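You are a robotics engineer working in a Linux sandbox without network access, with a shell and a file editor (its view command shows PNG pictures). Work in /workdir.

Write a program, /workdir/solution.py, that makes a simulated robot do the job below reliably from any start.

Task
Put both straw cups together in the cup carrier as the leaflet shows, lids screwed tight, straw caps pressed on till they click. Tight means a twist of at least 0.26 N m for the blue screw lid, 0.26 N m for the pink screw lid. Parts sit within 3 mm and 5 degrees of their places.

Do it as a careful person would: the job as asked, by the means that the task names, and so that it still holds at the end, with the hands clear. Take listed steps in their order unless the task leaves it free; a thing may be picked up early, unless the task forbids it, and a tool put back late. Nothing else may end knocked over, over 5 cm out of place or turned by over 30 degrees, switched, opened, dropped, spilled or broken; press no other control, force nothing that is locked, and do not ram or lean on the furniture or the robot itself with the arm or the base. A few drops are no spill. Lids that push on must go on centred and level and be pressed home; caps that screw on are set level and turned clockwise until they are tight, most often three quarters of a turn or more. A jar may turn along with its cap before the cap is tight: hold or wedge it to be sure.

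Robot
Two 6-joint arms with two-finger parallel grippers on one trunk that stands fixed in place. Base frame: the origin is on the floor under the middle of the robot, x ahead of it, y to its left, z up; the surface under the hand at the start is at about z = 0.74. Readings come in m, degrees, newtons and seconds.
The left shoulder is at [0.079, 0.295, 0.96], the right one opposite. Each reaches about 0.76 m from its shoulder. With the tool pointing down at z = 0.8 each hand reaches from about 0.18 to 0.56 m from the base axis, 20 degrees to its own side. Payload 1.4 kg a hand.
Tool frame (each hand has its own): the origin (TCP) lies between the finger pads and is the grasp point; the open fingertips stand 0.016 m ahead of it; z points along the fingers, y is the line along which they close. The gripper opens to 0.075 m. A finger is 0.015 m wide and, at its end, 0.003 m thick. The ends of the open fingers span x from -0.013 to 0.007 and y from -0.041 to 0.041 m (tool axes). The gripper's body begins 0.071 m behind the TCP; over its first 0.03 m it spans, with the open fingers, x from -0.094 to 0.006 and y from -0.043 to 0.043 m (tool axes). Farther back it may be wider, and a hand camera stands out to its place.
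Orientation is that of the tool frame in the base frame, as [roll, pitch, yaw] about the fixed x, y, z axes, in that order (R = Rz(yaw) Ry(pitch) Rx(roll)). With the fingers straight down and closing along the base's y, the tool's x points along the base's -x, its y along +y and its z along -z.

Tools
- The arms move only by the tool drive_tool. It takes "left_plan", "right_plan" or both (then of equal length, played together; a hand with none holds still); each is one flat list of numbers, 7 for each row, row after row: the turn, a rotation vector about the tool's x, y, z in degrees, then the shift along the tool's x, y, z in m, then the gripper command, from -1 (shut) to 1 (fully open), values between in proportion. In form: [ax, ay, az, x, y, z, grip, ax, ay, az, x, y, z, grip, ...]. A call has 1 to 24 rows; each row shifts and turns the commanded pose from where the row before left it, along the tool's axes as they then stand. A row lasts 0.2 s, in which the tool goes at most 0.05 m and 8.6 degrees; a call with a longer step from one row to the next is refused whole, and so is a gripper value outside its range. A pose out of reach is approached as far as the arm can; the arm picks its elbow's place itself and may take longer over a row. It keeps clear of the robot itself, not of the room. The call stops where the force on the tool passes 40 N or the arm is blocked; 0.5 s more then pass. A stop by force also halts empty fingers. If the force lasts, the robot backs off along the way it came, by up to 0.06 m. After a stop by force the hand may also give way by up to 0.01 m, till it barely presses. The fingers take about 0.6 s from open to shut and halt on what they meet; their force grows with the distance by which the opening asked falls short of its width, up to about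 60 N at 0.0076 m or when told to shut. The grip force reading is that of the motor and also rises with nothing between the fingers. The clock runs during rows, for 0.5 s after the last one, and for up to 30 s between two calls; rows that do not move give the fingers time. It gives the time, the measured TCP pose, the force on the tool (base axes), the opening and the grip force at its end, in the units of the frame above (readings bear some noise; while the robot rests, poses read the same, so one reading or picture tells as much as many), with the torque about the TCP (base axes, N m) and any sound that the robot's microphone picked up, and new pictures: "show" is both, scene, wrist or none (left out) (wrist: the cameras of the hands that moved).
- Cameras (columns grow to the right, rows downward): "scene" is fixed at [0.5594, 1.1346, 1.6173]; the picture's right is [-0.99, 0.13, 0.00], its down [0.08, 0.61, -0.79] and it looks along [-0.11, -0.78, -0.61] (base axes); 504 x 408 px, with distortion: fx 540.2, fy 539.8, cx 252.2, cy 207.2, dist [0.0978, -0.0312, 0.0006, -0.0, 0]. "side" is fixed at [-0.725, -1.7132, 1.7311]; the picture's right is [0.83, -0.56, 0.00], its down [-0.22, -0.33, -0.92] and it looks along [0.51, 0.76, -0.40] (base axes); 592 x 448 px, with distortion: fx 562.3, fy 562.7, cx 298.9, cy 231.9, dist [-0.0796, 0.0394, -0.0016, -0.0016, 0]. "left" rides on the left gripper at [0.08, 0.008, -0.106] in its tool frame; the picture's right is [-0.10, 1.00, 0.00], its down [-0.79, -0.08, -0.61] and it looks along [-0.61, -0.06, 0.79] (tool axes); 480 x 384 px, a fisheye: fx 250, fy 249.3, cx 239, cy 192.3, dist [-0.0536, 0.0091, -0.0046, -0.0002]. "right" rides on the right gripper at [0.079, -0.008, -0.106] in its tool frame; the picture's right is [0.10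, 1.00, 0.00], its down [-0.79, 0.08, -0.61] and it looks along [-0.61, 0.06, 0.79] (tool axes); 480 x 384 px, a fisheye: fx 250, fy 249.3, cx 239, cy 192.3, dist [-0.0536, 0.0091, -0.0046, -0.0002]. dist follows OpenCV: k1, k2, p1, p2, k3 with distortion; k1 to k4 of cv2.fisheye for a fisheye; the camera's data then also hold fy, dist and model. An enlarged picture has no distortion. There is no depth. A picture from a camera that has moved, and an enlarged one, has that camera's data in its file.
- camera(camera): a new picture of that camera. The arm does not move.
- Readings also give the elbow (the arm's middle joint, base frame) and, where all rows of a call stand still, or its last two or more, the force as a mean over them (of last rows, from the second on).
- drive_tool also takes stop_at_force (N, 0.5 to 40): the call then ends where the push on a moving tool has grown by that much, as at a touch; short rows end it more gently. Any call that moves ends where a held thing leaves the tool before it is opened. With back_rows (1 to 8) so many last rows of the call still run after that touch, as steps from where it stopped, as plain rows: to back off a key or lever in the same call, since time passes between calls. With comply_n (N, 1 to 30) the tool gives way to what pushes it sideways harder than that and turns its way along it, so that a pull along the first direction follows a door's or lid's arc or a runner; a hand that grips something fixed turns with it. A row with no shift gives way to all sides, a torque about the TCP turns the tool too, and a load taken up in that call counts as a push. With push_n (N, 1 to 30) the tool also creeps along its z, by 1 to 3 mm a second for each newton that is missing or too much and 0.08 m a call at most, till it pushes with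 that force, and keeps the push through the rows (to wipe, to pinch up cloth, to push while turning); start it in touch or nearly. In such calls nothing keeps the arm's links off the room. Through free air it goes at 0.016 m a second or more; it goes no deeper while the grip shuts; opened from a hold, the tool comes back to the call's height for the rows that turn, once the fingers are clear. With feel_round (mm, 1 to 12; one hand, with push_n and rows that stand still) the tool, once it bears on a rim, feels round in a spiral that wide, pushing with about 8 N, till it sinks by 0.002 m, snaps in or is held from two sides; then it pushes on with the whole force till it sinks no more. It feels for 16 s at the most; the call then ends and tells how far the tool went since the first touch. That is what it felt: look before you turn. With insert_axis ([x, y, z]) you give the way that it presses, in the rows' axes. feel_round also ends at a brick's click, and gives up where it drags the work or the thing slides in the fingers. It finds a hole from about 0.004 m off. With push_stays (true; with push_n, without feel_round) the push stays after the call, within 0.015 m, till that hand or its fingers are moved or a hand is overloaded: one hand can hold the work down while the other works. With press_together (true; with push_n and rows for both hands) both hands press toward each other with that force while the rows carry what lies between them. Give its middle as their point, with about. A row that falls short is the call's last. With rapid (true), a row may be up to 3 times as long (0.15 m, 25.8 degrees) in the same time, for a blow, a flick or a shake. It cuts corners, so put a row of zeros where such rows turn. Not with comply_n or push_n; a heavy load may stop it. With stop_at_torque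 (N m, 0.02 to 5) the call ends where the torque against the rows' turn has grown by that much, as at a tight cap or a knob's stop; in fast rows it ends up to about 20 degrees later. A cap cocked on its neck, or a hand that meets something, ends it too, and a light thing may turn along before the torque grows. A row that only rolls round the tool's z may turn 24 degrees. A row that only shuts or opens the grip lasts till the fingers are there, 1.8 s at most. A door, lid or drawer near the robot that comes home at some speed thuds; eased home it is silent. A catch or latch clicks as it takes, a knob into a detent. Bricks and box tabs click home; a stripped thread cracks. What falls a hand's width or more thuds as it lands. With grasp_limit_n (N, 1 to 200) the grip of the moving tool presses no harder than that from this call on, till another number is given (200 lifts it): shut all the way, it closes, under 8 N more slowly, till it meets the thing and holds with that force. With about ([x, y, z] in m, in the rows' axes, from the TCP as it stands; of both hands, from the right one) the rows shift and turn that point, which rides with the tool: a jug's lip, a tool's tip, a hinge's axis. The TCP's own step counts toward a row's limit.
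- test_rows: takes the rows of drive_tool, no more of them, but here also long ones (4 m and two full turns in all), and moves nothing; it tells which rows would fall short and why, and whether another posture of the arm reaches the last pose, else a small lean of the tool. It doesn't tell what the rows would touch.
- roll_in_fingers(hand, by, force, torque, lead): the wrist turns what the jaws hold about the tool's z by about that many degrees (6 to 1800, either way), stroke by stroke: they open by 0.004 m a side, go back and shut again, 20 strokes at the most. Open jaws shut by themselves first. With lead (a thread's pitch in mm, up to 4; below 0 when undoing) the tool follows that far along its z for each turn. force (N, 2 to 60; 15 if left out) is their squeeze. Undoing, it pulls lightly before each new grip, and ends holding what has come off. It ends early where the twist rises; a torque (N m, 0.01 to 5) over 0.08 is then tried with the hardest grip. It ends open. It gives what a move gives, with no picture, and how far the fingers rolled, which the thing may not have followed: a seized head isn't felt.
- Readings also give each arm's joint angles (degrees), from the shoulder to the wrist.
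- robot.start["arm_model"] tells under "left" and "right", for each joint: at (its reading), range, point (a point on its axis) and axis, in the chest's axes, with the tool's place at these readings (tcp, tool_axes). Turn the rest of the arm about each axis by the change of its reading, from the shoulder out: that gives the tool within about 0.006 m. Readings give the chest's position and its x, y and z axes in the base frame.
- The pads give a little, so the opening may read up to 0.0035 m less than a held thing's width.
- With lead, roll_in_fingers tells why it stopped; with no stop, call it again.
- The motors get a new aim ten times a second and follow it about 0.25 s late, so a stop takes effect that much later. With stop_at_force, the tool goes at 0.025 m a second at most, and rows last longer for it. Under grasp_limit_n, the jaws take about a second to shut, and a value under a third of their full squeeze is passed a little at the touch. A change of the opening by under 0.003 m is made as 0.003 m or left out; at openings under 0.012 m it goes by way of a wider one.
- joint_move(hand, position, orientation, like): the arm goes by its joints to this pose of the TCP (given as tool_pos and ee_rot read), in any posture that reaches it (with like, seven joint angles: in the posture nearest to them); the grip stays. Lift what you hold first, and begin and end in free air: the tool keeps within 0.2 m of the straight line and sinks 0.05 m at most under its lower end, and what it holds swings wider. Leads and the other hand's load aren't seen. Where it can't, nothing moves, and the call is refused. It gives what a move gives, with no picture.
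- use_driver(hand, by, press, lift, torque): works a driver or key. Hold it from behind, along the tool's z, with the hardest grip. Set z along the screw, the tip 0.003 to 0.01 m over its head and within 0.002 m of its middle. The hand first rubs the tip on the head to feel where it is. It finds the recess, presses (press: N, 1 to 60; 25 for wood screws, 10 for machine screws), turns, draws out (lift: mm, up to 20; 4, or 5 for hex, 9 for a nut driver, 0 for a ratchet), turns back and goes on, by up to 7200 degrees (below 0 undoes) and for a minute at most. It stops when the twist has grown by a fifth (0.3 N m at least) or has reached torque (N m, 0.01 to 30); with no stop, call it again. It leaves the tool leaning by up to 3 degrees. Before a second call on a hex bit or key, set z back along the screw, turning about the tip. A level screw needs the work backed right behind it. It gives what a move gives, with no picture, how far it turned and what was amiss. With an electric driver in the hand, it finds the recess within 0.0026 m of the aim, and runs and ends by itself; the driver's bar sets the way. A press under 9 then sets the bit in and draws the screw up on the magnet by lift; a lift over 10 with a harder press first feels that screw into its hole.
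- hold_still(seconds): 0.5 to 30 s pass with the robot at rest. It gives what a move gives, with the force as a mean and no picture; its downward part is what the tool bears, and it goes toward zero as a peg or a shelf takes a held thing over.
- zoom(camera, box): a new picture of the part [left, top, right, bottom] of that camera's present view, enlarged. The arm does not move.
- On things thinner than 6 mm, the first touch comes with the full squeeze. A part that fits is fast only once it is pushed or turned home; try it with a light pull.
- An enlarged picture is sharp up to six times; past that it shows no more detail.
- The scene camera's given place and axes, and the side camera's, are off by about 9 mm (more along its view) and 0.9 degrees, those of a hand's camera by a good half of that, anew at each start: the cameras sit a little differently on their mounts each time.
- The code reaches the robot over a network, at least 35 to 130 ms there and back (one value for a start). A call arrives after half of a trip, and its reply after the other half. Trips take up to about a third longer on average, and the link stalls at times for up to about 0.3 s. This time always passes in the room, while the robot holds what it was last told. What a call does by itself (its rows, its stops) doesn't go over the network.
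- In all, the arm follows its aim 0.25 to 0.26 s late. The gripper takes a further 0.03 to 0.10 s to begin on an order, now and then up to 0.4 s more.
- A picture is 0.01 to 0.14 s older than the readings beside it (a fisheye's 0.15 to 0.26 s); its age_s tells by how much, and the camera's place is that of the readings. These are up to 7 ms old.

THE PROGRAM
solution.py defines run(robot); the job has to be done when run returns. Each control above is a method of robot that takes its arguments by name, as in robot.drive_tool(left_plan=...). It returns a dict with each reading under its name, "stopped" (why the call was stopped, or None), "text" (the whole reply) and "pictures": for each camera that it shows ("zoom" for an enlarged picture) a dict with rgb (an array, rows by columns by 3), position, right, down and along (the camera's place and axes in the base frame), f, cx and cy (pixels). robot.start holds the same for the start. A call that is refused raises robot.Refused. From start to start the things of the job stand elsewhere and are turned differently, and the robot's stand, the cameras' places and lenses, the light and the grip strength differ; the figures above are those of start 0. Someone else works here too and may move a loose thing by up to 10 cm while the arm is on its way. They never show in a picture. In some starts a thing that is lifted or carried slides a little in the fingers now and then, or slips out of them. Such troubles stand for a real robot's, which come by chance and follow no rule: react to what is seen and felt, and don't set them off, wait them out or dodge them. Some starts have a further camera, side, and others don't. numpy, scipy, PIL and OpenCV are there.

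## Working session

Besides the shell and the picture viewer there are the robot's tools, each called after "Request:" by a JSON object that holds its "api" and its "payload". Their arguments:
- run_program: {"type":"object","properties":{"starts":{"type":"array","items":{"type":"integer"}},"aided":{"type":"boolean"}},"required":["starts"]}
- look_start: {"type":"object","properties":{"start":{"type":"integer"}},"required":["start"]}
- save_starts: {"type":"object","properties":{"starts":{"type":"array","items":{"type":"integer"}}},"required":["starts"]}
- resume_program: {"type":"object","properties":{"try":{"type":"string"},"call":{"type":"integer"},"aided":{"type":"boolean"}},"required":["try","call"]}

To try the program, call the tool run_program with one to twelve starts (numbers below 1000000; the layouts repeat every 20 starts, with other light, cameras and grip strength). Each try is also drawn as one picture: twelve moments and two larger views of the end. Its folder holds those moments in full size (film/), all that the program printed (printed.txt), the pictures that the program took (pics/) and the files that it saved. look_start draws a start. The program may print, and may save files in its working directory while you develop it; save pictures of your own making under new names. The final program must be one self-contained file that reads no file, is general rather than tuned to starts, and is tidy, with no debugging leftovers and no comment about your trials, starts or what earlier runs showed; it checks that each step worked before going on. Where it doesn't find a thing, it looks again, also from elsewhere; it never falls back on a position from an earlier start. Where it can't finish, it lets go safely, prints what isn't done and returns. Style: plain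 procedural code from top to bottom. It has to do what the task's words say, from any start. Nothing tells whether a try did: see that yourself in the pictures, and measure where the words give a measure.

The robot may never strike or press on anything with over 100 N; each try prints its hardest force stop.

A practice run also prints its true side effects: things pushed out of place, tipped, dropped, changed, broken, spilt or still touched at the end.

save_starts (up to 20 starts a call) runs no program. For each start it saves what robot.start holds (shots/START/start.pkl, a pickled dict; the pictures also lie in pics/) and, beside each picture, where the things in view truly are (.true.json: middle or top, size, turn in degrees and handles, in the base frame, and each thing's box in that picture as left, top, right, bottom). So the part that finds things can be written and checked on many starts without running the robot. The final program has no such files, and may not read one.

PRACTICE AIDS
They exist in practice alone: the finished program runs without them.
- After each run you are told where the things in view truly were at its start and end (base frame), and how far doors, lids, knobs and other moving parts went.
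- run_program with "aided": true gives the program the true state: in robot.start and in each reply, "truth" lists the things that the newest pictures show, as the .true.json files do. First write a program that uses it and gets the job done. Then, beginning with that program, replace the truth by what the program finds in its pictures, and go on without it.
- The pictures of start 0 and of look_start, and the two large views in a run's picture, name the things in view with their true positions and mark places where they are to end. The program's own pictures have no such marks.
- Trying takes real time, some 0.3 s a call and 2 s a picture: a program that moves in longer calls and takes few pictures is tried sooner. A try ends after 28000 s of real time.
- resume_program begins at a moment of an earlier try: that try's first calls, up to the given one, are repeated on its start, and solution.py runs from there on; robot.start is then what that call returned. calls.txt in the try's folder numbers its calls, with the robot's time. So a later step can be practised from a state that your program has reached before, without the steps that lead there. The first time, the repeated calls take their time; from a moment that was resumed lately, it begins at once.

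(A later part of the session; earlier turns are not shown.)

```bash
cd /workdir; cat src/d_look.py src/e_find.py
```

```text
# ---------------------------------------------------------------- keeping the map up to date
# Each thing has a pose with a covariance ("doubt") and may rest "on" another, be "held" by a
# hand or be "lost". A held part's pose in the hand is as uncertain as it is "loose".

def doubt_of(turn, shift, axes=np.eye(3)):
    """A covariance from spreads in degrees about, and millimetres along, some axes."""
    spread = np.kron(np.eye(2), axes) * np.r_[np.radians(turn), np.array(shift) / 1000]
    return spread @ spread.T


def upright(thing):
    return thing["pose"][1][2, 2] > 0.7


def freedom(thing, shift, turn=0.3):
    """The covariance of a thing that may have slid by so many millimetres on what bears it."""
    kind = thing["kind"]
    lean = 0.8 if kind == "straw" and thing["on"] == "stand" else 0
    if kind in PROFILE and upright(thing):
        turn = 0
    return doubt_of([lean, lean, turn], [shift, shift, 0.1])


def stack_under(name):
    """The names of a thing and of all that bears it."""
    return [name] + stack_under(things[name]["on"]) if name else []


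def lost(name):
    return any(things[other]["lost"] for other in stack_under(name))


def known(hand=None):
    """The things whose place is known; of held ones, only that in this hand."""
    return {name: thing for name, thing in things.items() if not lost(name) and thing["held"] in (None, hand)}


def put(name, pose):
    """Give a thing a new pose; what it bears goes along."""
    change = compose(pose, inverse(things[name]["pose"]))
    if things[name]["kind"] in PROFILE:
        change = pose[0] - things[name]["pose"][0], np.eye(3)
    for other, thing in things.items():
        if name in stack_under(other)[1:]:
            thing["pose"] = compose(change, thing["pose"])
    things[name]["pose"] = pose


def jostled(name, shift=1.5):
    """Allow for a push on all that stands together with a thing."""
    for other, thing in things.items():
        if stack_under(other)[-1] == stack_under(name)[-1]:
            thing["doubt"] = thing["doubt"] + freedom(thing, shift, shift)


def take_view(robot, hand, spots=()):
    """The hand camera's picture once the arm is at rest, with enlargements of spots given as (point, radius)."""
    arm = arms[hand]
    for _ in range(3):
        pictures = [robot.camera(camera=hand)["pictures"][hand]]
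        place, axes = compose(tool_at(hand, arm["q"]), nominal_mount(hand))
        if angle(pictures[0]["along"], axes[:, 2]) < 0.3 and np.linalg.norm(pictures[0]["position"] - place) < 0.0016:
            break
        send(robot, {hand: []})
    camera = compose(true_pose(hand), arm["mount"])
    height, width = pictures[0]["rgb"].shape[:2]
    for point, radius in spots:
        u, v = pixels(pictures[0], camera, point)[0]
        half = np.clip(pictures[0]["f"] * radius / np.linalg.norm(point - camera[0]), 40, 110)
        box = [int(np.clip(value, 0, limit)) for value, limit in
               ((u - half, width), (v - half, height), (u + half, width), (v + half, height))]
        if min(box[2] - box[0], box[3] - box[1]) > 45:
            pictures.append(robot.zoom(camera=hand, box=box)["pictures"]["zoom"])
    return view_of(hand, pictures)


def view_of(hand, pictures):
    arm, other = arms[hand], other_hand(hand)
    body, fingers = arm_spheres(other, joints_for(other, true_pose(other)), arms[other]["gap"])
    spheres = np.vstack([body, fingers]) + [0, 0, 0, 0.004]
    read = tool_at(hand, arm["q"])
    return dict(hand=hand, posture=posture(hand, arm["q"]), read=read, gap=arm["gap"], raw=pictures, seen=[],
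                other=spheres[np.linalg.norm(spheres[:, :3] - read[0], axis=1) < 0.3])


def made_ready(views):
    """Prepare the views' pictures and set their tool poses as expected. Returns those poses' covariance."""
    twists, doubt = errors_at([view["posture"] for view in views])
    for view, twist in zip(views, twists):
        if "pictures" not in view:
            view["pictures"] = [prepare(picture, view["hand"], view["gap"]) for picture in view["raw"]]
        view["mount"] = arms[view["hand"]]["mount"]
        view["tool"] = view["expected"] = twisted(view["read"], twist)
    return doubt + np.kron(np.eye(len(views)), doubt_of([0.25] * 3, [1.2] * 3))


def fix_from(view, doubt, after):
    """What the fit of a single view, with these covariances before and after, tells of the arm's error."""
    information = np.linalg.inv(after[:6, :6]) - np.linalg.inv(doubt)
    surprise = np.linalg.solve(doubt, twist_between(view["expected"], view["tool"]))
    return dict(view["posture"], information=information,
                evidence=information @ twist_between(view["read"], view["tool"]) + surprise)


def trial_item(view, name, slide=0, turn=0):
    """A copy of a thing to be fitted; a held one may have slid or turned between the fingers."""
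    item = dict(things[name], name=name)
    if not item["held"]:
        return dict(item, doubt=item["doubt"] + freedom(item, 0.3, 0.1))
    (p, R), turned, loose = item["in_hand"], about("y", turn), item["loose"]
    item["pose"] = compose(view["tool"], (PINCH * UP + turned @ (p - slide * R[:, 2] - PINCH * UP), turned @ R))
    axis, jaws = item["pose"][1][:, 2], view["tool"][1][:, 1]
    across = block_diag(np.eye(3) - np.outer(axis, axis), np.eye(3))
    item["doubt"] = across @ doubt_of(loose * np.array([0.4, 1.5, 0.4]), loose * np.array([1, 0.3, 1]), view["tool"][1]) @ across
    if item["kind"] == "bumper":
        item["squeeze"] = np.eye(3) - np.outer(jaws, jaws) * max(0, 1 - view["gap"] / WIDTH["bumper"])
    return item


def find_in_hand(view, name):
    """Try several ways in which a held part may have slipped, and keep the one that fits best."""
    doubt, best, others = made_ready([view]), None, list(known().values())
    for slide, turn in ((0, 0), (0.005, 0), (0.011, 0), (-0.005, 0), (0, 5), (0, -5), (0, 13), (0, -13), (0, 25), (0, -25)):
        item = trial_item(view, name, slide, turn)
        fit([dict(view)], doubt, [item], 7, others)
        if best is None or merit(item) > merit(best) + 0.08:
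            best = item
        if support(best) > 0.75:
            break
    trace("   in hand", name, round(support(best), 2), best["shown"], slide, turn)
    if support(best) > 0.3:
        things[name]["in_hand"] = compose(inverse(view["tool"]), best["pose"])


def find_nearby(view, name, others):
    """Seek a thing a little way from where it was. Returns whether it is there."""
    thing = things[name]
    item = dict(thing, doubt=thing["doubt"] + freedom(thing, 6, 3))
    fit([dict(view, expected=view["tool"])], doubt_of([0.1] * 3, [0.5] * 3), [item], 16, others)
    if support(item) < 0.5 or item["shown"][0] < 20:
        return False
    put(name, item["pose"])
    jostled(name, 2)
    return True


def take_in(view):
    """Correct the map and the arm's errors from a view, and mark as lost what is clearly not where it was."""
    present, held = known(view["hand"]), held_by(view["hand"])
    lidded = [thing["on"] for thing in present.values() if thing["kind"] == "lid"]
    blockers = [present.pop(name) for name in ("leaflet", *lidded) if name in present]
    if held and things[held]["loose"] > 1:
        find_in_hand(view, held)
    missing, widest = {}, 7
    for _ in range(4):
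        doubt = made_ready([view])
        items = [trial_item(view, name) for name in sorted(present, key=lambda name: len(stack_under(name))) if name not in missing]
        if not items:
            return
        after = fit([view], doubt, items, widest, blockers)
        poor = [item for item in items if item["shown"][0] >= 24 and support(item) < 0.3]
        if poor and widest == 7 and sum(item["fitting"][0] for item in items) < 0.4 * sum(item["shown"][0] for item in items):
            widest = 16
            continue
        for item in poor:
            if item["held"] or not find_nearby(view, item["name"], blockers + [other for other in items if other is not item]):
                missing[item["name"]] = item
        if not poor:
            break
    trace("   missing", {name: (item["shown"][0], round(support(item), 2)) for name, item in missing.items()}) if missing else 0
    learn([fix_from(view, doubt, after)])
    for i, item in enumerate(items, 1):
        name = item["name"]
        if item["shown"][0] >= 10 and support(item) >= 0.3:
            view["seen"].append(name)
            put(name, item["pose"])
            if item["held"]:
                things[name].update(in_hand=compose(inverse(view["tool"]), item["pose"]), loose=0.05)
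            else:
                things[name]["doubt"] = after[6 * i:6 * i + 6, 6 * i:6 * i + 6]
    for name, item in missing.items():
        if view["seen"] and item["shown"][0] >= 40 and support(item) < 0.17 and not item["on"] and not item["held"]:
            things[name]["lost"] = True


def look(robot, hand, *spots):
    """Take a view into the map. Returns the names of the things that are seen where they were."""
    view = take_view(robot, hand, spots)
    take_in(view)
    return view["seen"]
# ---------------------------------------------------------------- finding things

WANTED = {"carrier": ("carrier", "white"), "stand": ("stand", "wood"), "leaflet": ("leaflet", "white"),
          **{f"{colour} {kind}": (kind, "white" if kind == "basket" else colour) for colour in COLOURS for kind in PROFILE}}
BASE = {f"{colour} {kind}": f"{colour} {base}" if base else "carrier" for colour in COLOURS
        for kind, base in zip(PROFILE, (None, "bumper", "cup", "cup", "lid", "straw"))}
WORK_AREA = (np.array([0.18, -0.64]), np.array([0.85, 0.64]))
LYING_LEAN = {"basket": 3.7, "straw": 1.4}
LEAFLET_LEAN = 60
STRAW_HOLE = np.array([0.03, 0, 0.005])
# Where the left hand first looks from, the right one opposite: x, y, z, tip outward, turn.
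SURVEY = [(0.34, 0.39, 0.975, 0, 0), (0.48, 0.37, 0.99, 15, 0), (0.47, 0.14, 0.99, 15, 0),
          (0.35, 0.13, 0.98, 0, 0), (0.36, 0.17, 0.95, 10, -75)]
SEARCH_SPOTS = [np.array([x, y, TABLE]) for x in (0.28, 0.46, 0.64) for y in (-0.5, -0.25, 0, 0.25, 0.5)]


def resting(kind, spot, heading=0, tip=0):
    """The pose of a round part on the table, tipped by 0, 90 or 180 degrees toward a heading."""
    radii, heights = np.transpose(PROFILE[kind]) / 1000
    R = about("z", heading) @ about("y", tip - (tip == 90) * LYING_LEAN.get(kind, 0))
    lowest = (heights * R[2, 2] - radii * np.hypot(*R[:2, 2])).min()
    return np.array([*(spot[:2] - R[:2, 2] * heights[-1] / 2), TABLE - lowest]), R


def patches(view, colour, height):
    """The patches of a colour as they would lie at a height: middle, area and heading of each."""
    picture, camera = view["pictures"][0], compose(view["tool"], view["mount"])
    if colour not in picture:
        tone = tones(picture["image"])[..., CHANNEL[colour]]
        if colour == "white":
            tone = cv2.morphologyEx(tone, cv2.MORPH_TOPHAT, np.ones((13, 13)))
        picture[colour] = []
        for level in (0.35, 0.6, 0.9):
            mask = cv2.morphologyEx(((tone > level) & picture["free"]).view(np.uint8), cv2.MORPH_CLOSE, np.ones((5, 5)))
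            outlines = cv2.findContours(mask, cv2.RETR_LIST, cv2.CHAIN_APPROX_SIMPLE)[0]
            picture[colour] += [outline[:, 0] for outline in outlines if cv2.contourArea(outline) > 20]
    for outline in picture[colour]:
        points = on_level(picture, camera, outline, TABLE + height)[:, :2]
        m = cv2.moments(cv2.convexHull(1000 * points.astype(np.float32)))
        spot = np.array([m["m10"], m["m01"]]) / max(m["m00"], 1) / 1000
        slant = np.linalg.norm(spot - camera[0][:2]) / (camera[0][2] - TABLE - height)
        if slant < 1.6 and (spot > WORK_AREA[0]).all() and (spot < WORK_AREA[1]).all():
            yield spot, m["m00"], np.degrees(np.arctan2(2 * m["mu11"], m["mu20"] - m["mu02"])) / 2, slant


def guesses(view, kind, colour, tips):
    """Poses that a thing may have, going by the patches of colour in a view."""
    if kind == "carrier":
        for label, side in zip(COLOURS, (-1, 1)):
            for spot, area, heading, _ in patches(view, label, CARRIER[2] / 1000):
                for R in (about("z", heading), about("z", heading + 180)) if 300 < area < 1000 else ():
                    yield np.r_[spot, TABLE] - R @ [side * POCKET[0] / 1000, np.mean(LABEL[1:]) / 1000, 0], R
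    elif kind == "leaflet":
        R = about("z", -90) @ about("x", LEAFLET_LEAN)
        for label, across in zip(COLOURS, LEAFLET_DISC):
            disc = R @ [across / 1000, LEAFLET_DISC[2] / 1000, 0]
            for spot, area, _, _ in patches(view, label, disc[2]):
                if 1000 < area < 5000 and spot[0] > 0.55:
                    yield np.r_[spot - disc[:2], TABLE], R
    elif kind == "stand":
        for spot, area, heading, _ in patches(view, colour, STAND[2] / 2000):
            if 5000 < area < 18000:
                R = about("z", heading)
                yield np.r_[spot, TABLE], R @ about("z", 180 * (R[:, 0] @ things["stand"]["pose"][1][:, 0] < 0))
    else:
        width, length = 2 * max(PROFILE[kind])[0], PROFILE[kind][-1][1]
        for tip in tips:
            for spot, area, heading, slant in patches(view, colour, (width if tip == 90 else length) / 2000):
                if tip == 90 and 0.4 < area / (width * length * np.hypot(1, slant)) < 1.7:
                    for turn in range(0, 360, 180 if length > 1.5 * width else 60):
                        yield resting(kind, spot, heading + turn, tip)
                elif tip != 90 and kind != "straw" and 0.45 < area / (0.79 * width ** 2 + width * length * slant) < 1.5:
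                    yield resting(kind, spot, 0, tip)
        for spot, area, _, _ in patches(view, colour, length / 1000) if kind in ("cup", "basket") and 0 in tips else ():
            if 0.3 < area / (0.79 * width ** 2) < 1.4:
                yield resting(kind, spot)


def perches(name):
    """What a part may rest on other than the table, and its poses there."""
    kind, base = things[name]["kind"], BASE.get(name)
    if kind == "straw" and not lost("stand"):
        for side in (-1, 1):
            yield "stand", (compose(things["stand"]["pose"], (STRAW_HOLE * [side, 1, 1], np.eye(3)))[0], np.eye(3))
    if "in_hand" in things[name] and not lost(base):
        for lift in (0, ENTRY[kind] / 2, ENTRY[kind]):
            yield base, shifted(seat_of(name), lift * UP)


def overlaps(item):
    """Whether an item on the table stands where a known thing does."""
    spot = np.r_[middle(item), 0.004][None]
    return not item["on"] and any(distances(spot, boxes_of({name: thing})).min() < 0 for name, thing in known().items())


def search(views, name, tips=(0,)):
    """Fit a thing wherever the views suggest it. Returns the fitted items that hold up."""
    made_ready(views)
    (kind, colour), tried, found = WANTED[name], [], []
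    axis, others = 2 if kind in PROFILE else 0, list(known(views[0]["hand"]).values())
    for on, pose in [*perches(name), *((None, pose) for view in views for pose in guesses(view, kind, colour, tips))]:
        item = dict(kind=kind, colour=colour, pose=pose, on=on, pivot=PROFILE[kind][-1][1] / 2000 if axis else 0)
        if overlaps(item) or not on and any(np.linalg.norm(pose[0] - p) < 0.012 and angle(pose[1][:, axis], R[:, axis]) < 25
                                            for p, R in tried):
            continue
        item["doubt"] = freedom(item, 1.5 if on else 12, 20) + (on == BASE.get(name, "")) * doubt_of([4, 4, 0], [2, 2, 4])
        near = sorted(views, key=lambda view: -in_sight(view, item))
        tried.append(pose)
        for count in (1, 4)[:len(views)]:
            item.update(pose=pose, views=[dict(view) for view in near[:count]])
            fit(item["views"], made_ready(item["views"]), [item], 5 if on == "stand" else 12, others)
            if support(item) < 0.3 or overlaps(item):
                break
        else:
            found.append(dict(item, name=name))
        tried.append(item["pose"])
    return found


def in_sight(view, thing):
    """A measure of how well a view shows a thing."""
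    camera, picture = compose(view["tool"], view["mount"]), view["pictures"][0]
    points = edges_of(thing, camera[0])[0][::4]
    u, v = np.clip(pixels(picture, camera, points), 0, np.array(picture["free"].shape[::-1]) - 1).astype(int).T
    clear = picture["free"][v, u] & ~hidden(points, camera[0], known().values())
    return clear.sum() / max(1, len(clear)) / np.linalg.norm(middle(thing) - camera[0])


def merit(item):
    """How well an item fits; those on the neighbouring tables count for less."""
    return item["fitting"].sum() / (item["shown"].sum() + 40) - 4 * max(0, abs(item["pose"][0][1]) - 0.57)


def anchor(views):
    """Find the carrier with each hand, which ties both to one map. Returns whether that worked."""
    best = []
    for hand in HANDS:
        found = [item for view in views if view["hand"] == hand for item in search([view], "carrier")]
        best.append(max(found, key=merit, default=None))
        if best[-1] is None or merit(best[-1]) < 0.45:
            return False
    things["carrier"].update(pose=best[0]["pose"], lost=False, doubt=freedom(best[0], 0.1, 0.1))
    for item in best:
        view = item["views"][0]
        tool = compose(things["carrier"]["pose"], compose(inverse(item["pose"]), view["tool"]))
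        doubt = made_ready([view])
        view["tool"] = tool
        learn([fix_from(view, doubt, fit([view], doubt, [dict(things["carrier"])], 5))])
    return True


def refit(views, widest):
    """Fit all known things and the views together, and learn the arms' errors anew from that."""
    made_ready(views)
    for view in views:
        view["expected"] = view["read"]
    postures, present = [view["posture"] for view in views], known().values()
    items = [dict(thing, doubt=freedom(thing, 40, 10)) for thing in present]
    doubt = covariance(postures, postures)
    information = np.linalg.inv(fit(views, doubt, items, widest))
    information[:len(doubt), :len(doubt)] -= np.linalg.inv(doubt + 1e-12 * np.eye(len(doubt)))
    blocks = [information[i:i + 6, i:i + 6] for i in range(0, len(information), 6)]
    errors.clear()
    learn([dict(view["posture"], information=block, evidence=block @ twist_between(view["read"], view["tool"]))
           for view, block in zip(views, blocks)])
    for thing, item, block in zip(present, items, blocks[len(views):]):
        thing.update(pose=item["pose"], doubt=np.linalg.inv(block) + freedom(thing, 1, 0.5))


def identify(views, names, tips=None):
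    """Put into the map those of some lost things that the views show, the surest first."""
    found = []
    for name in names:
        found += search(views, name, tips or ((90,) if things[name]["kind"] == "cap" else (0,)))
    for item in sorted(found, key=lambda item: -merit(item) - 0.06 * (upright(item) and item["kind"] != "cap")):
        name = item["name"]
        trace("   cand", name, item["on"], item["pose"][0], item["pose"][1][:, 2], round(merit(item), 2), item["shown"])
        if things[name]["lost"] and merit(item) > 0.4 and not overlaps(item):
            put(name, item["pose"])
            things[name].update(on=item["on"], lost=False, sought=False, pivot=0, doubt=freedom(item, 3, 5))
            jostled(name)


def survey(robot):
    """Look over the table with both hands and make the map."""
    for name, (kind, colour) in WANTED.items():
        things[name] = dict(kind=kind, colour=colour, pose=(np.array([0.45, 0, 0]), np.eye(3)), doubt=np.zeros((6, 6)),
                            on=None, held=None, lost=True, turned=0)
    views = [view_of(hand, [robot.start["pictures"][hand]]) for hand in HANDS]
    for offset in (0, -0.03, 0.02):
        for x, y, z, tip, turn in SURVEY:
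            goals = {hand: (np.array([x + offset, y * SIDE[hand], z + abs(offset)]),
                            about("z", turn * SIDE[hand]) @ about("y", -tip) @ FINGERS_DOWN) for hand in HANDS}
            move_freely(robot, {hand: dense([arms[hand]["q"], joints_for(hand, goals[hand])]) for hand in HANDS}, still=2)
            views += [take_view(robot, hand) for hand in HANDS]
        for hand in HANDS:
            calibrate_camera(hand, [view["raw"][0] for view in views if view["hand"] == hand], WIDE_OPEN)
        if anchor(views):
            break
    else:
        raise Trouble("the carrier is nowhere to be seen")
    refit(views, 12)
    for kinds in (("leaflet", "stand", "cup", "bumper", "lid"), ("leaflet", "stand", *PROFILE)):
        identify(views, [name for name, thing in things.items() if thing["lost"] and thing["kind"] in kinds])
        refit(views, 7)


def outlook(spot):
    """The hand and the tool pose that give the best close view of a spot."""
    options, others = [], [thing for thing in known().values() if np.linalg.norm(middle(thing) - spot) > 0.01]
    for hand in [hand for hand in HANDS if held_by(hand)] or HANDS:
        world, load, out = obstacles(hand), load_spheres(hand), spot - arm_base(hand)
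        for tip, turn, height in product((0, 15, 30, 45), (0, -35, 35, -80, 80), (0.17, 0.24, 0.31)):
            R = about("z", np.degrees(np.arctan2(out[1], out[0])) + turn) @ about("y", -tip) @ FINGERS_DOWN
            sight, behind = R @ about("y", -13)[:, 2], R @ arms[hand]["mount"][0]
            eye = spot + sight * (TABLE + height + behind[2] - spot[2]) / sight[2]
            cost, joints = joint_strain(hand, [(eye - behind, R)])
            if cost < np.inf and clearance(hand, joints[0], arms[hand]["gap"], world, load=load) > 0.025:
                cost += 40 * np.linalg.norm(eye - spot) + 6 * hidden(spot[None], eye, others)[0]
                options.append((cost + abs(joints[0] - arms[hand]["q"]).max() / 60, hand, (eye - behind, R)))
    return min(options, key=lambda option: option[0], default=(0, None, None))[1:]


def find(robot, name):
    """Look for a thing, first where it was and then all over the table, until a close view shows it."""
    thing = things[name]
    spots = sorted(SEARCH_SPOTS, key=lambda spot: np.linalg.norm(spot - middle(thing)))
    if middle(thing)[2] > TABLE:
        spots.insert(0, middle(thing))
    for _ in range(len(spots)):
        spot = spots.pop(0)
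        hand, pose = outlook(spot)
        if hand:
            park(robot, other_hand(hand))
            travel(robot, hand, pose)
            thing["lost"] = True
            view = take_view(robot, hand, [(spot, EXTENT[thing["kind"]] + 0.025)])
            take_in(view)
            identify([view], [name], (0, 90, 180))
        if not thing["lost"]:
            if np.linalg.norm(middle(thing) - spot) < 0.02:
                return
            spots.insert(0, middle(thing))
    raise Trouble(f"the {name} is nowhere to be seen")
```

```bash
cd /workdir; cat src/f_plan.py src/h_job.py
```

```text
# ---------------------------------------------------------------- choosing grips
# A part is pinched across its axis at some height, a little ahead of the TCP. Tilt is the angle
# between the fingers and that axis, spin the turn about it. A lying cap that can't be reached so
# is pinched askew, and laid down elsewhere.

Grip = namedtuple("Grip", "hand height tilt skew", defaults=[0])

PINCH = 0.009
PINCH_HEIGHT = {"bumper": 0.025, "cup": 0.066, "basket": 0.075, "lid": 0.012, "straw": 0.1245, "cap": 0.011}
WIDTH = {"bumper": 0.059, "cup": 0.052, "basket": 0.047, "lid": 0.058, "straw": 0.008, "cap": 0.018}
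# How high a part's foot sits over that of the part it goes on, and how far above that it meets the opening.
SEAT = {"bumper": 0.005, "cup": 0.004, "basket": 0.0244, "lid": 0.082, "straw": -0.054, "cap": 0.1145}
ENTRY = {"bumper": 0.0116, "cup": 0.028, "basket": 0.0696, "lid": 0.0215, "straw": 0.084, "cap": 0.0155}
HOVER = 0.04
# A cup is held at these heights from its lid's foot, by a hand that comes down from higher up.
HOLD_HEIGHTS = (-0.039, -0.031, -0.023, -0.017)
HOLD_TILTS = (-75, -67, -60, -52, -45, -38)
HOLD_HOVER = 0.075
SHORT_STROKE = 20
TILTS = range(-180, 180, 5)
SKEW_COST = {0: 0, 90: 3, 30: 8, 60: 8, 120: 8, 150: 8}


def point_on(pose, height):
    return pose[0] + height * pose[1][:, 2]


def seat_of(name):
    """The pose that a part has when it is home on its base."""
    kind, (p, R) = things[name]["kind"], things[BASE[name]]["pose"]
    if kind == "bumper":
        across = POCKET[0] * (-1 if things[name]["colour"] == "blue" else 1)
        p = p + R @ [across / 1000, POCKET[1] / 1000, 0]
    return p + SEAT[kind] * UP, np.eye(3)


def way_out(kind, base):
    """How far a part must be lifted to be clear of what it rests on."""
    return ENTRY[kind] + 0.015 if base not in (None, "stand") else 0.05 if base else 0.03


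def axis_frame(R):
    """A round part's orientation with a spin that depends on its axis alone."""
    if R[2, 2] > 0.7:
        return swing(UP, R[:, 2])
    if R[2, 2] < -0.7:
        return swing(-UP, R[:, 2]) @ about("y", 180)
    return about("z", np.degrees(np.arctan2(R[1, 2], R[0, 2]))) @ about("y", angle(R[:, 2], UP))


def grasp_pose(pose, grip, spin):
    """The tool pose for a grip on a part, with the fingertips kept off the table."""
    R = about("z", grip.skew) @ axis_frame(pose[1]) @ about("z", spin) @ about("y", -grip.tilt) @ FINGERS_DOWN
    p = point_on(pose, grip.height) - PINCH * R[:, 2]
    return p + max(0, TABLE + 0.001 - p[2] - 0.0155 * R[2, 2] + 0.006 * abs(R[2, 0])) * UP, R


def opening(kind, skew=0):
    return min(WIDE_OPEN, WIDTH[kind] + (0.027 if skew else 0.018))


def joint_strain(hand, poses):
    """The joints for some tool poses, and what speaks against them; infinite where they can't be had."""
    joints, room = [], 90
    for pose in poses:
        joints.append(joints_for(hand, pose))
        room = min(room, joint_room(joints[-1]))
        if room < 3:
            return np.inf, joints
    return max(0, 14 - room) ** 2 / 25 + (joints[0][4] / 45) ** 2 + (joints[0][5] / 100) ** 2, joints


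def crowding(hand, joints, gap, world, touching):
    free = 1000 * min(clearance(hand, q, gap, world, touching) for q in joints)
    return max(0, 24 - free) ** 2 / 40 if free > 3 else np.inf


def grips_at(name, pose, base, grips):
    """For each of the grips that can hold a part at a pose on a base, and over it: the least cost and its spin."""
    kind, touching, best = things[name]["kind"], [name] + stack_under(base), {}
    others = [thing for other, thing in known().items() if other not in touching]
    worlds = {hand: obstacles(hand, [name]) for hand in HANDS}
    lifts = np.array([0, 1, 0.5]) * max(HOVER, way_out(kind, base))
    watched = point_on(pose, ENTRY[kind] if base else PINCH_HEIGHT[kind])
    for grip in grips:
        hand, options = grip.hand, []
        for spin in range(-180, 180, 15 if abs(pose[1][2, 2]) > 0.7 else 180):
            tool = grasp_pose(pose, grip, spin)
            if tool[1][2, 2] < 0.4:
                options.append((*joint_strain(hand, [shifted(tool, lift * UP) for lift in lifts]), spin, tool))
        for cost, joints, spin, tool in sorted(options, key=lambda option: option[0]):
            if cost >= best.get(grip, [np.inf])[0]:
                break
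            eye = compose(shifted(tool, lifts[1] * UP), arms[hand]["mount"])[0]
            cost += crowding(hand, joints, opening(kind, grip.skew), worlds[hand], touching)
            cost += 6 * hidden(watched[None], eye, others)[0] + ((angle(tool[1][:, 2], -UP) - 10) / 35) ** 2
            if cost < best.get(grip, [np.inf])[0]:
                best[grip] = cost, spin
    return best


def best_transfer(here, there):
    """The cost of the cheapest grip that serves at two places, and that grip; infinite if there is none."""
    return min([(here[grip][0] + there[grip][0] + SKEW_COST[grip.skew], grip) for grip in here if grip in there],
               default=(np.inf, None))


def free_spots(name):
    """Roomy places on the table within easy reach, the best first."""
    world = obstacles("left", [name])
    spots = np.array([(x, y) for x in np.arange(0.27, 0.6, 0.025) for y in np.arange(-0.45, 0.46, 0.025)])
    room = np.array([distances(np.array([[*spot, TABLE + 0.01, 0], [*spot, TABLE + 0.09, 0]]), world).min() for spot in spots])
    near = np.linalg.norm(spots - things[name]["pose"][0][:2], axis=1)
    merit = np.minimum(room, 0.11) - 0.15 * np.hypot(spots[:, 0] - 0.38, 0.5 * spots[:, 1]) - 0.05 * near
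    chosen = []
    for i in np.argsort(-merit):
        if room[i] > 0.03 + max(WIDTH[things[name]["kind"]], PROFILE[things[name]["kind"]][-1][1] / 1000) / 2:
            if all(np.linalg.norm(spots[i] - other) > 0.09 for other in chosen):
                chosen.append(spots[i])
    return chosen[:8]


def plan_move(name):
    """The grip and spin with which to pick a part, and where to lay it down first if that grip can't take it home."""
    part = things[name]
    kind, pose = part["kind"], part["pose"]
    height = PINCH_HEIGHT[kind]
    if pose[1][2, 2] < -0.7:
        height = min(height, PROFILE[kind][-1][1] / 1000 - 0.018)
    grips = [Grip(hand, height, tilt) for hand in HANDS for tilt in TILTS]
    here, home = grips_at(name, pose, part["on"], grips), grips_at(name, seat_of(name), BASE[name], grips)
    (cost, grip), relay = best_transfer(here, home), None
    if cost > 12:
        if kind == "cap" and abs(pose[1][2, 2]) < 0.7:
            here.update(grips_at(name, pose, part["on"], [g._replace(skew=skew) for g in grips for skew in SKEW_COST if skew]))
        grips = sorted(here, key=lambda g: here[g][0] + SKEW_COST[g.skew])[:25] + list(home)
        rests = [] if upright(part) else [(heading, 90) for heading in range(0, 360, 30)]
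        rests += [(0, 0)] * (kind not in ("straw", "cap"))
        for spot in free_spots(name):
            for rest in rests:
                place = resting(kind, spot, *rest)
                there = grips_at(name, place, None, set(grips))
                first, candidate = best_transfer(here, there)
                total = first + 6 + min(40, best_transfer(there, home)[0])
                if total < cost:
                    cost, grip, relay = total, candidate, place
            if relay and cost < 14 + here[grip][0] + SKEW_COST[grip.skew]:
                break
    if cost == np.inf:
        raise Trouble("no hand can move it")
    trace("plan", name, round(cost, 1), grip, here[grip][1], relay and relay[0])
    return grip, here[grip][1], relay


def stations(name, grips, hover):
    """Where a hand can come down on a lid or its cup: for each grip and spin, the room, the strain and the arm's spheres."""
    hand, found = grips[0].hand, {}
    world, touching = obstacles(hand), [f"{things[name]['colour']} {kind}" for kind in ("bumper", "cup", "basket", "lid")]
    for grip, spin in product(grips, range(0, 360, 10)):
        tool = grasp_pose(things[name]["pose"], grip, spin)
        cost, joints = joint_strain(hand, [shifted(tool, lift * UP) for lift in (0, hover / 2, hover)])
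        if cost < np.inf and joint_room(joints[0]) > 4:
            room = min(clearance(hand, q, WIDE_OPEN, world, touching) for q in joints)
            if room > 0.002:
                shapes = [arm_spheres(hand, q, WIDE_OPEN) for q in joints[::2]]
                found[grip, spin] = room, cost, np.array([np.vstack([body[4:], fingers[::3]]) for body, fingers in shapes])
    return found


def plan_stroke(name):
    """The grip for a long stroke that turns a lid, and its first and last spin."""
    options = []
    for grip in (Grip(hand, PINCH_HEIGHT["lid"], tilt) for hand in HANDS for tilt in range(0, 50, 10)):
        free, length = stations(name, [grip], HOVER), 0
        for spin in range(720, 0, -10):
            room, cost, _ = free.get((grip, spin % 360), (0, 0, None))
            length = length + 10 if room > 0.01 and cost < 5 else 0
            options.append((min(length, 200) - abs(grip.tilt - 10) + length / 100, grip, spin + length - 10, spin))
    _, grip, first, last = max(options)
    if first - last < 30:
        raise Trouble("no hand can turn it")
    return grip, first, last


def plan_tightening(name):
    """The grips and spins for one hand to hold a cup from the side and for the other to give its lid a short stroke."""
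    options = []
    for holder in HANDS:
        holds = stations(name, [Grip(holder, *way) for way in product(HOLD_HEIGHTS, HOLD_TILTS)], HOLD_HOVER)
        turns = stations(name, [Grip(other_hand(holder), PINCH_HEIGHT["lid"], tilt) for tilt in range(-45, 70, 10)], HOVER)
        spheres = np.reshape([turn[2] for turn in turns.values()], (-1, 4))
        for hold, (room, cost, own) in holds.items() if turns else ():
            gaps = spacing(spheres, own[0]).reshape(len(turns), -1).min(1)
            rooms = {turn: min(room, gap, turns[turn][0], 0.02) for turn, gap in zip(turns, gaps) if gap > 0.002}
            for grip, spin in rooms:
                least = min(rooms.get((grip, (spin - back) % 360), 0) for back in range(0, SHORT_STROKE + 1, 10))
                strain = cost + turns[grip, spin][1] + abs(grip.tilt - 15) / 15
                options += [(least - strain / 3000, least, *hold, grip, spin)] if least else []
    trace("tightening", max(options, default=None))
    if not options:
        raise Trouble("there is no room for both hands")
    return max(options)[2:]


# ---------------------------------------------------------------- the job

def recover(robot, name):
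    """After a trouble, free the fingers unless they carry the part, and take the hands up."""
    part = things[name]
    if part["held"] and not part["on"]:
        lift_out(robot, name)
        check_hold(robot, name)
        return
    if part["held"]:
        let_go(robot, name, opening(part["kind"]))
    heights = {hand: true_pose(hand)[0][2] - TABLE for hand in HANDS}
    low = sorted((hand for hand in HANDS if heights[hand] < 0.21), key=heights.get)
    for hand in low[::-1]:
        set_gap(robot, hand, max(arms[hand]["gap"], opening(part["kind"])))
        rise(robot, hand, max(0.04, 0.13 - heights[hand]))
        if hand != low[0]:
            park(robot, hand)


def advance(robot, name, stuck):
    """Do the next thing that a part needs. Returns whether it needs nothing more."""
    part = things[name]
    for other in (stack_under(BASE[name]) + stack_under(name))[::-1]:
        if things[other]["lost"] or other == name and not part["held"] and not upright(part):
            find(robot, other)
    if part["held"]:
        (put_aside if stuck else insert)(robot, name)
        return False
    for other, thing in things.items():
        if thing["lost"] and not thing.get("sought") and other != "leaflet":
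            thing["sought"] = True
            find(robot, other)
    part["home"] = settled(name)
    if not part["home"]:
        grip, spin, relay = plan_move(name)
        pick(robot, name, grip, spin)
        heard.clear()
        if relay:
            set_down(robot, name, [relay])
        else:
            insert(robot, name)
    elif part["kind"] == "lid" and part["turned"] < FREE_TURNING:
        screw(robot, name)
    elif part["kind"] == "lid" and not part.get("tight"):
        tighten(robot, name)
    elif part["kind"] == "cap" and not snapped():
        click(robot, name)
    else:
        return True
    return False


def assemble(robot, name):
    """Get a part home and fastened, starting afresh after each trouble. Returns whether that worked."""
    troubles = 0
    for _ in range(14):
        try:
            if troubles:
                recover(robot, name)
            done, troubles = advance(robot, name, troubles >= 3), 0
            trace("STATE", name, done)
            if done:
                return True
        except (Trouble, robot.Refused, np.linalg.LinAlgError) as trouble:
            print(f"{name}: {trouble}")
            troubles += 1
    with suppress(Trouble, robot.Refused):
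        recover(robot, name)
        if things[name]["held"]:
            put_aside(robot, name)
    with suppress(Trouble, robot.Refused):
        if things[name]["held"]:
            things[name]["lost"] = True
            let_go(robot, name, WIDE_OPEN)
    return False


def run(robot):
    for hand in HANDS:
        q = joints_read(robot.start, hand)
        arms[hand] = dict(q=q, aim=q + SAG, lag=np.zeros(6), travel=np.zeros(6), gap=WIDE_OPEN, grip=1.0,
                          mount=nominal_mount(hand))
    undone = [f"{colour} {kind}" for kind in PROFILE for colour in COLOURS]
    try:
        survey(robot)
        trace("STATE", "surveyed")
        for name in list(undone):
            if (BASE[name] == "carrier" or things[BASE[name]].get("home")) and assemble(robot, name):
                undone.remove(name)
        for hand in HANDS:
            park(robot, hand)
    except (Trouble, robot.Refused) as trouble:
        print(trouble)
    print("Not done: " + ", ".join(undone) if undone else "Both cups are together.")
```

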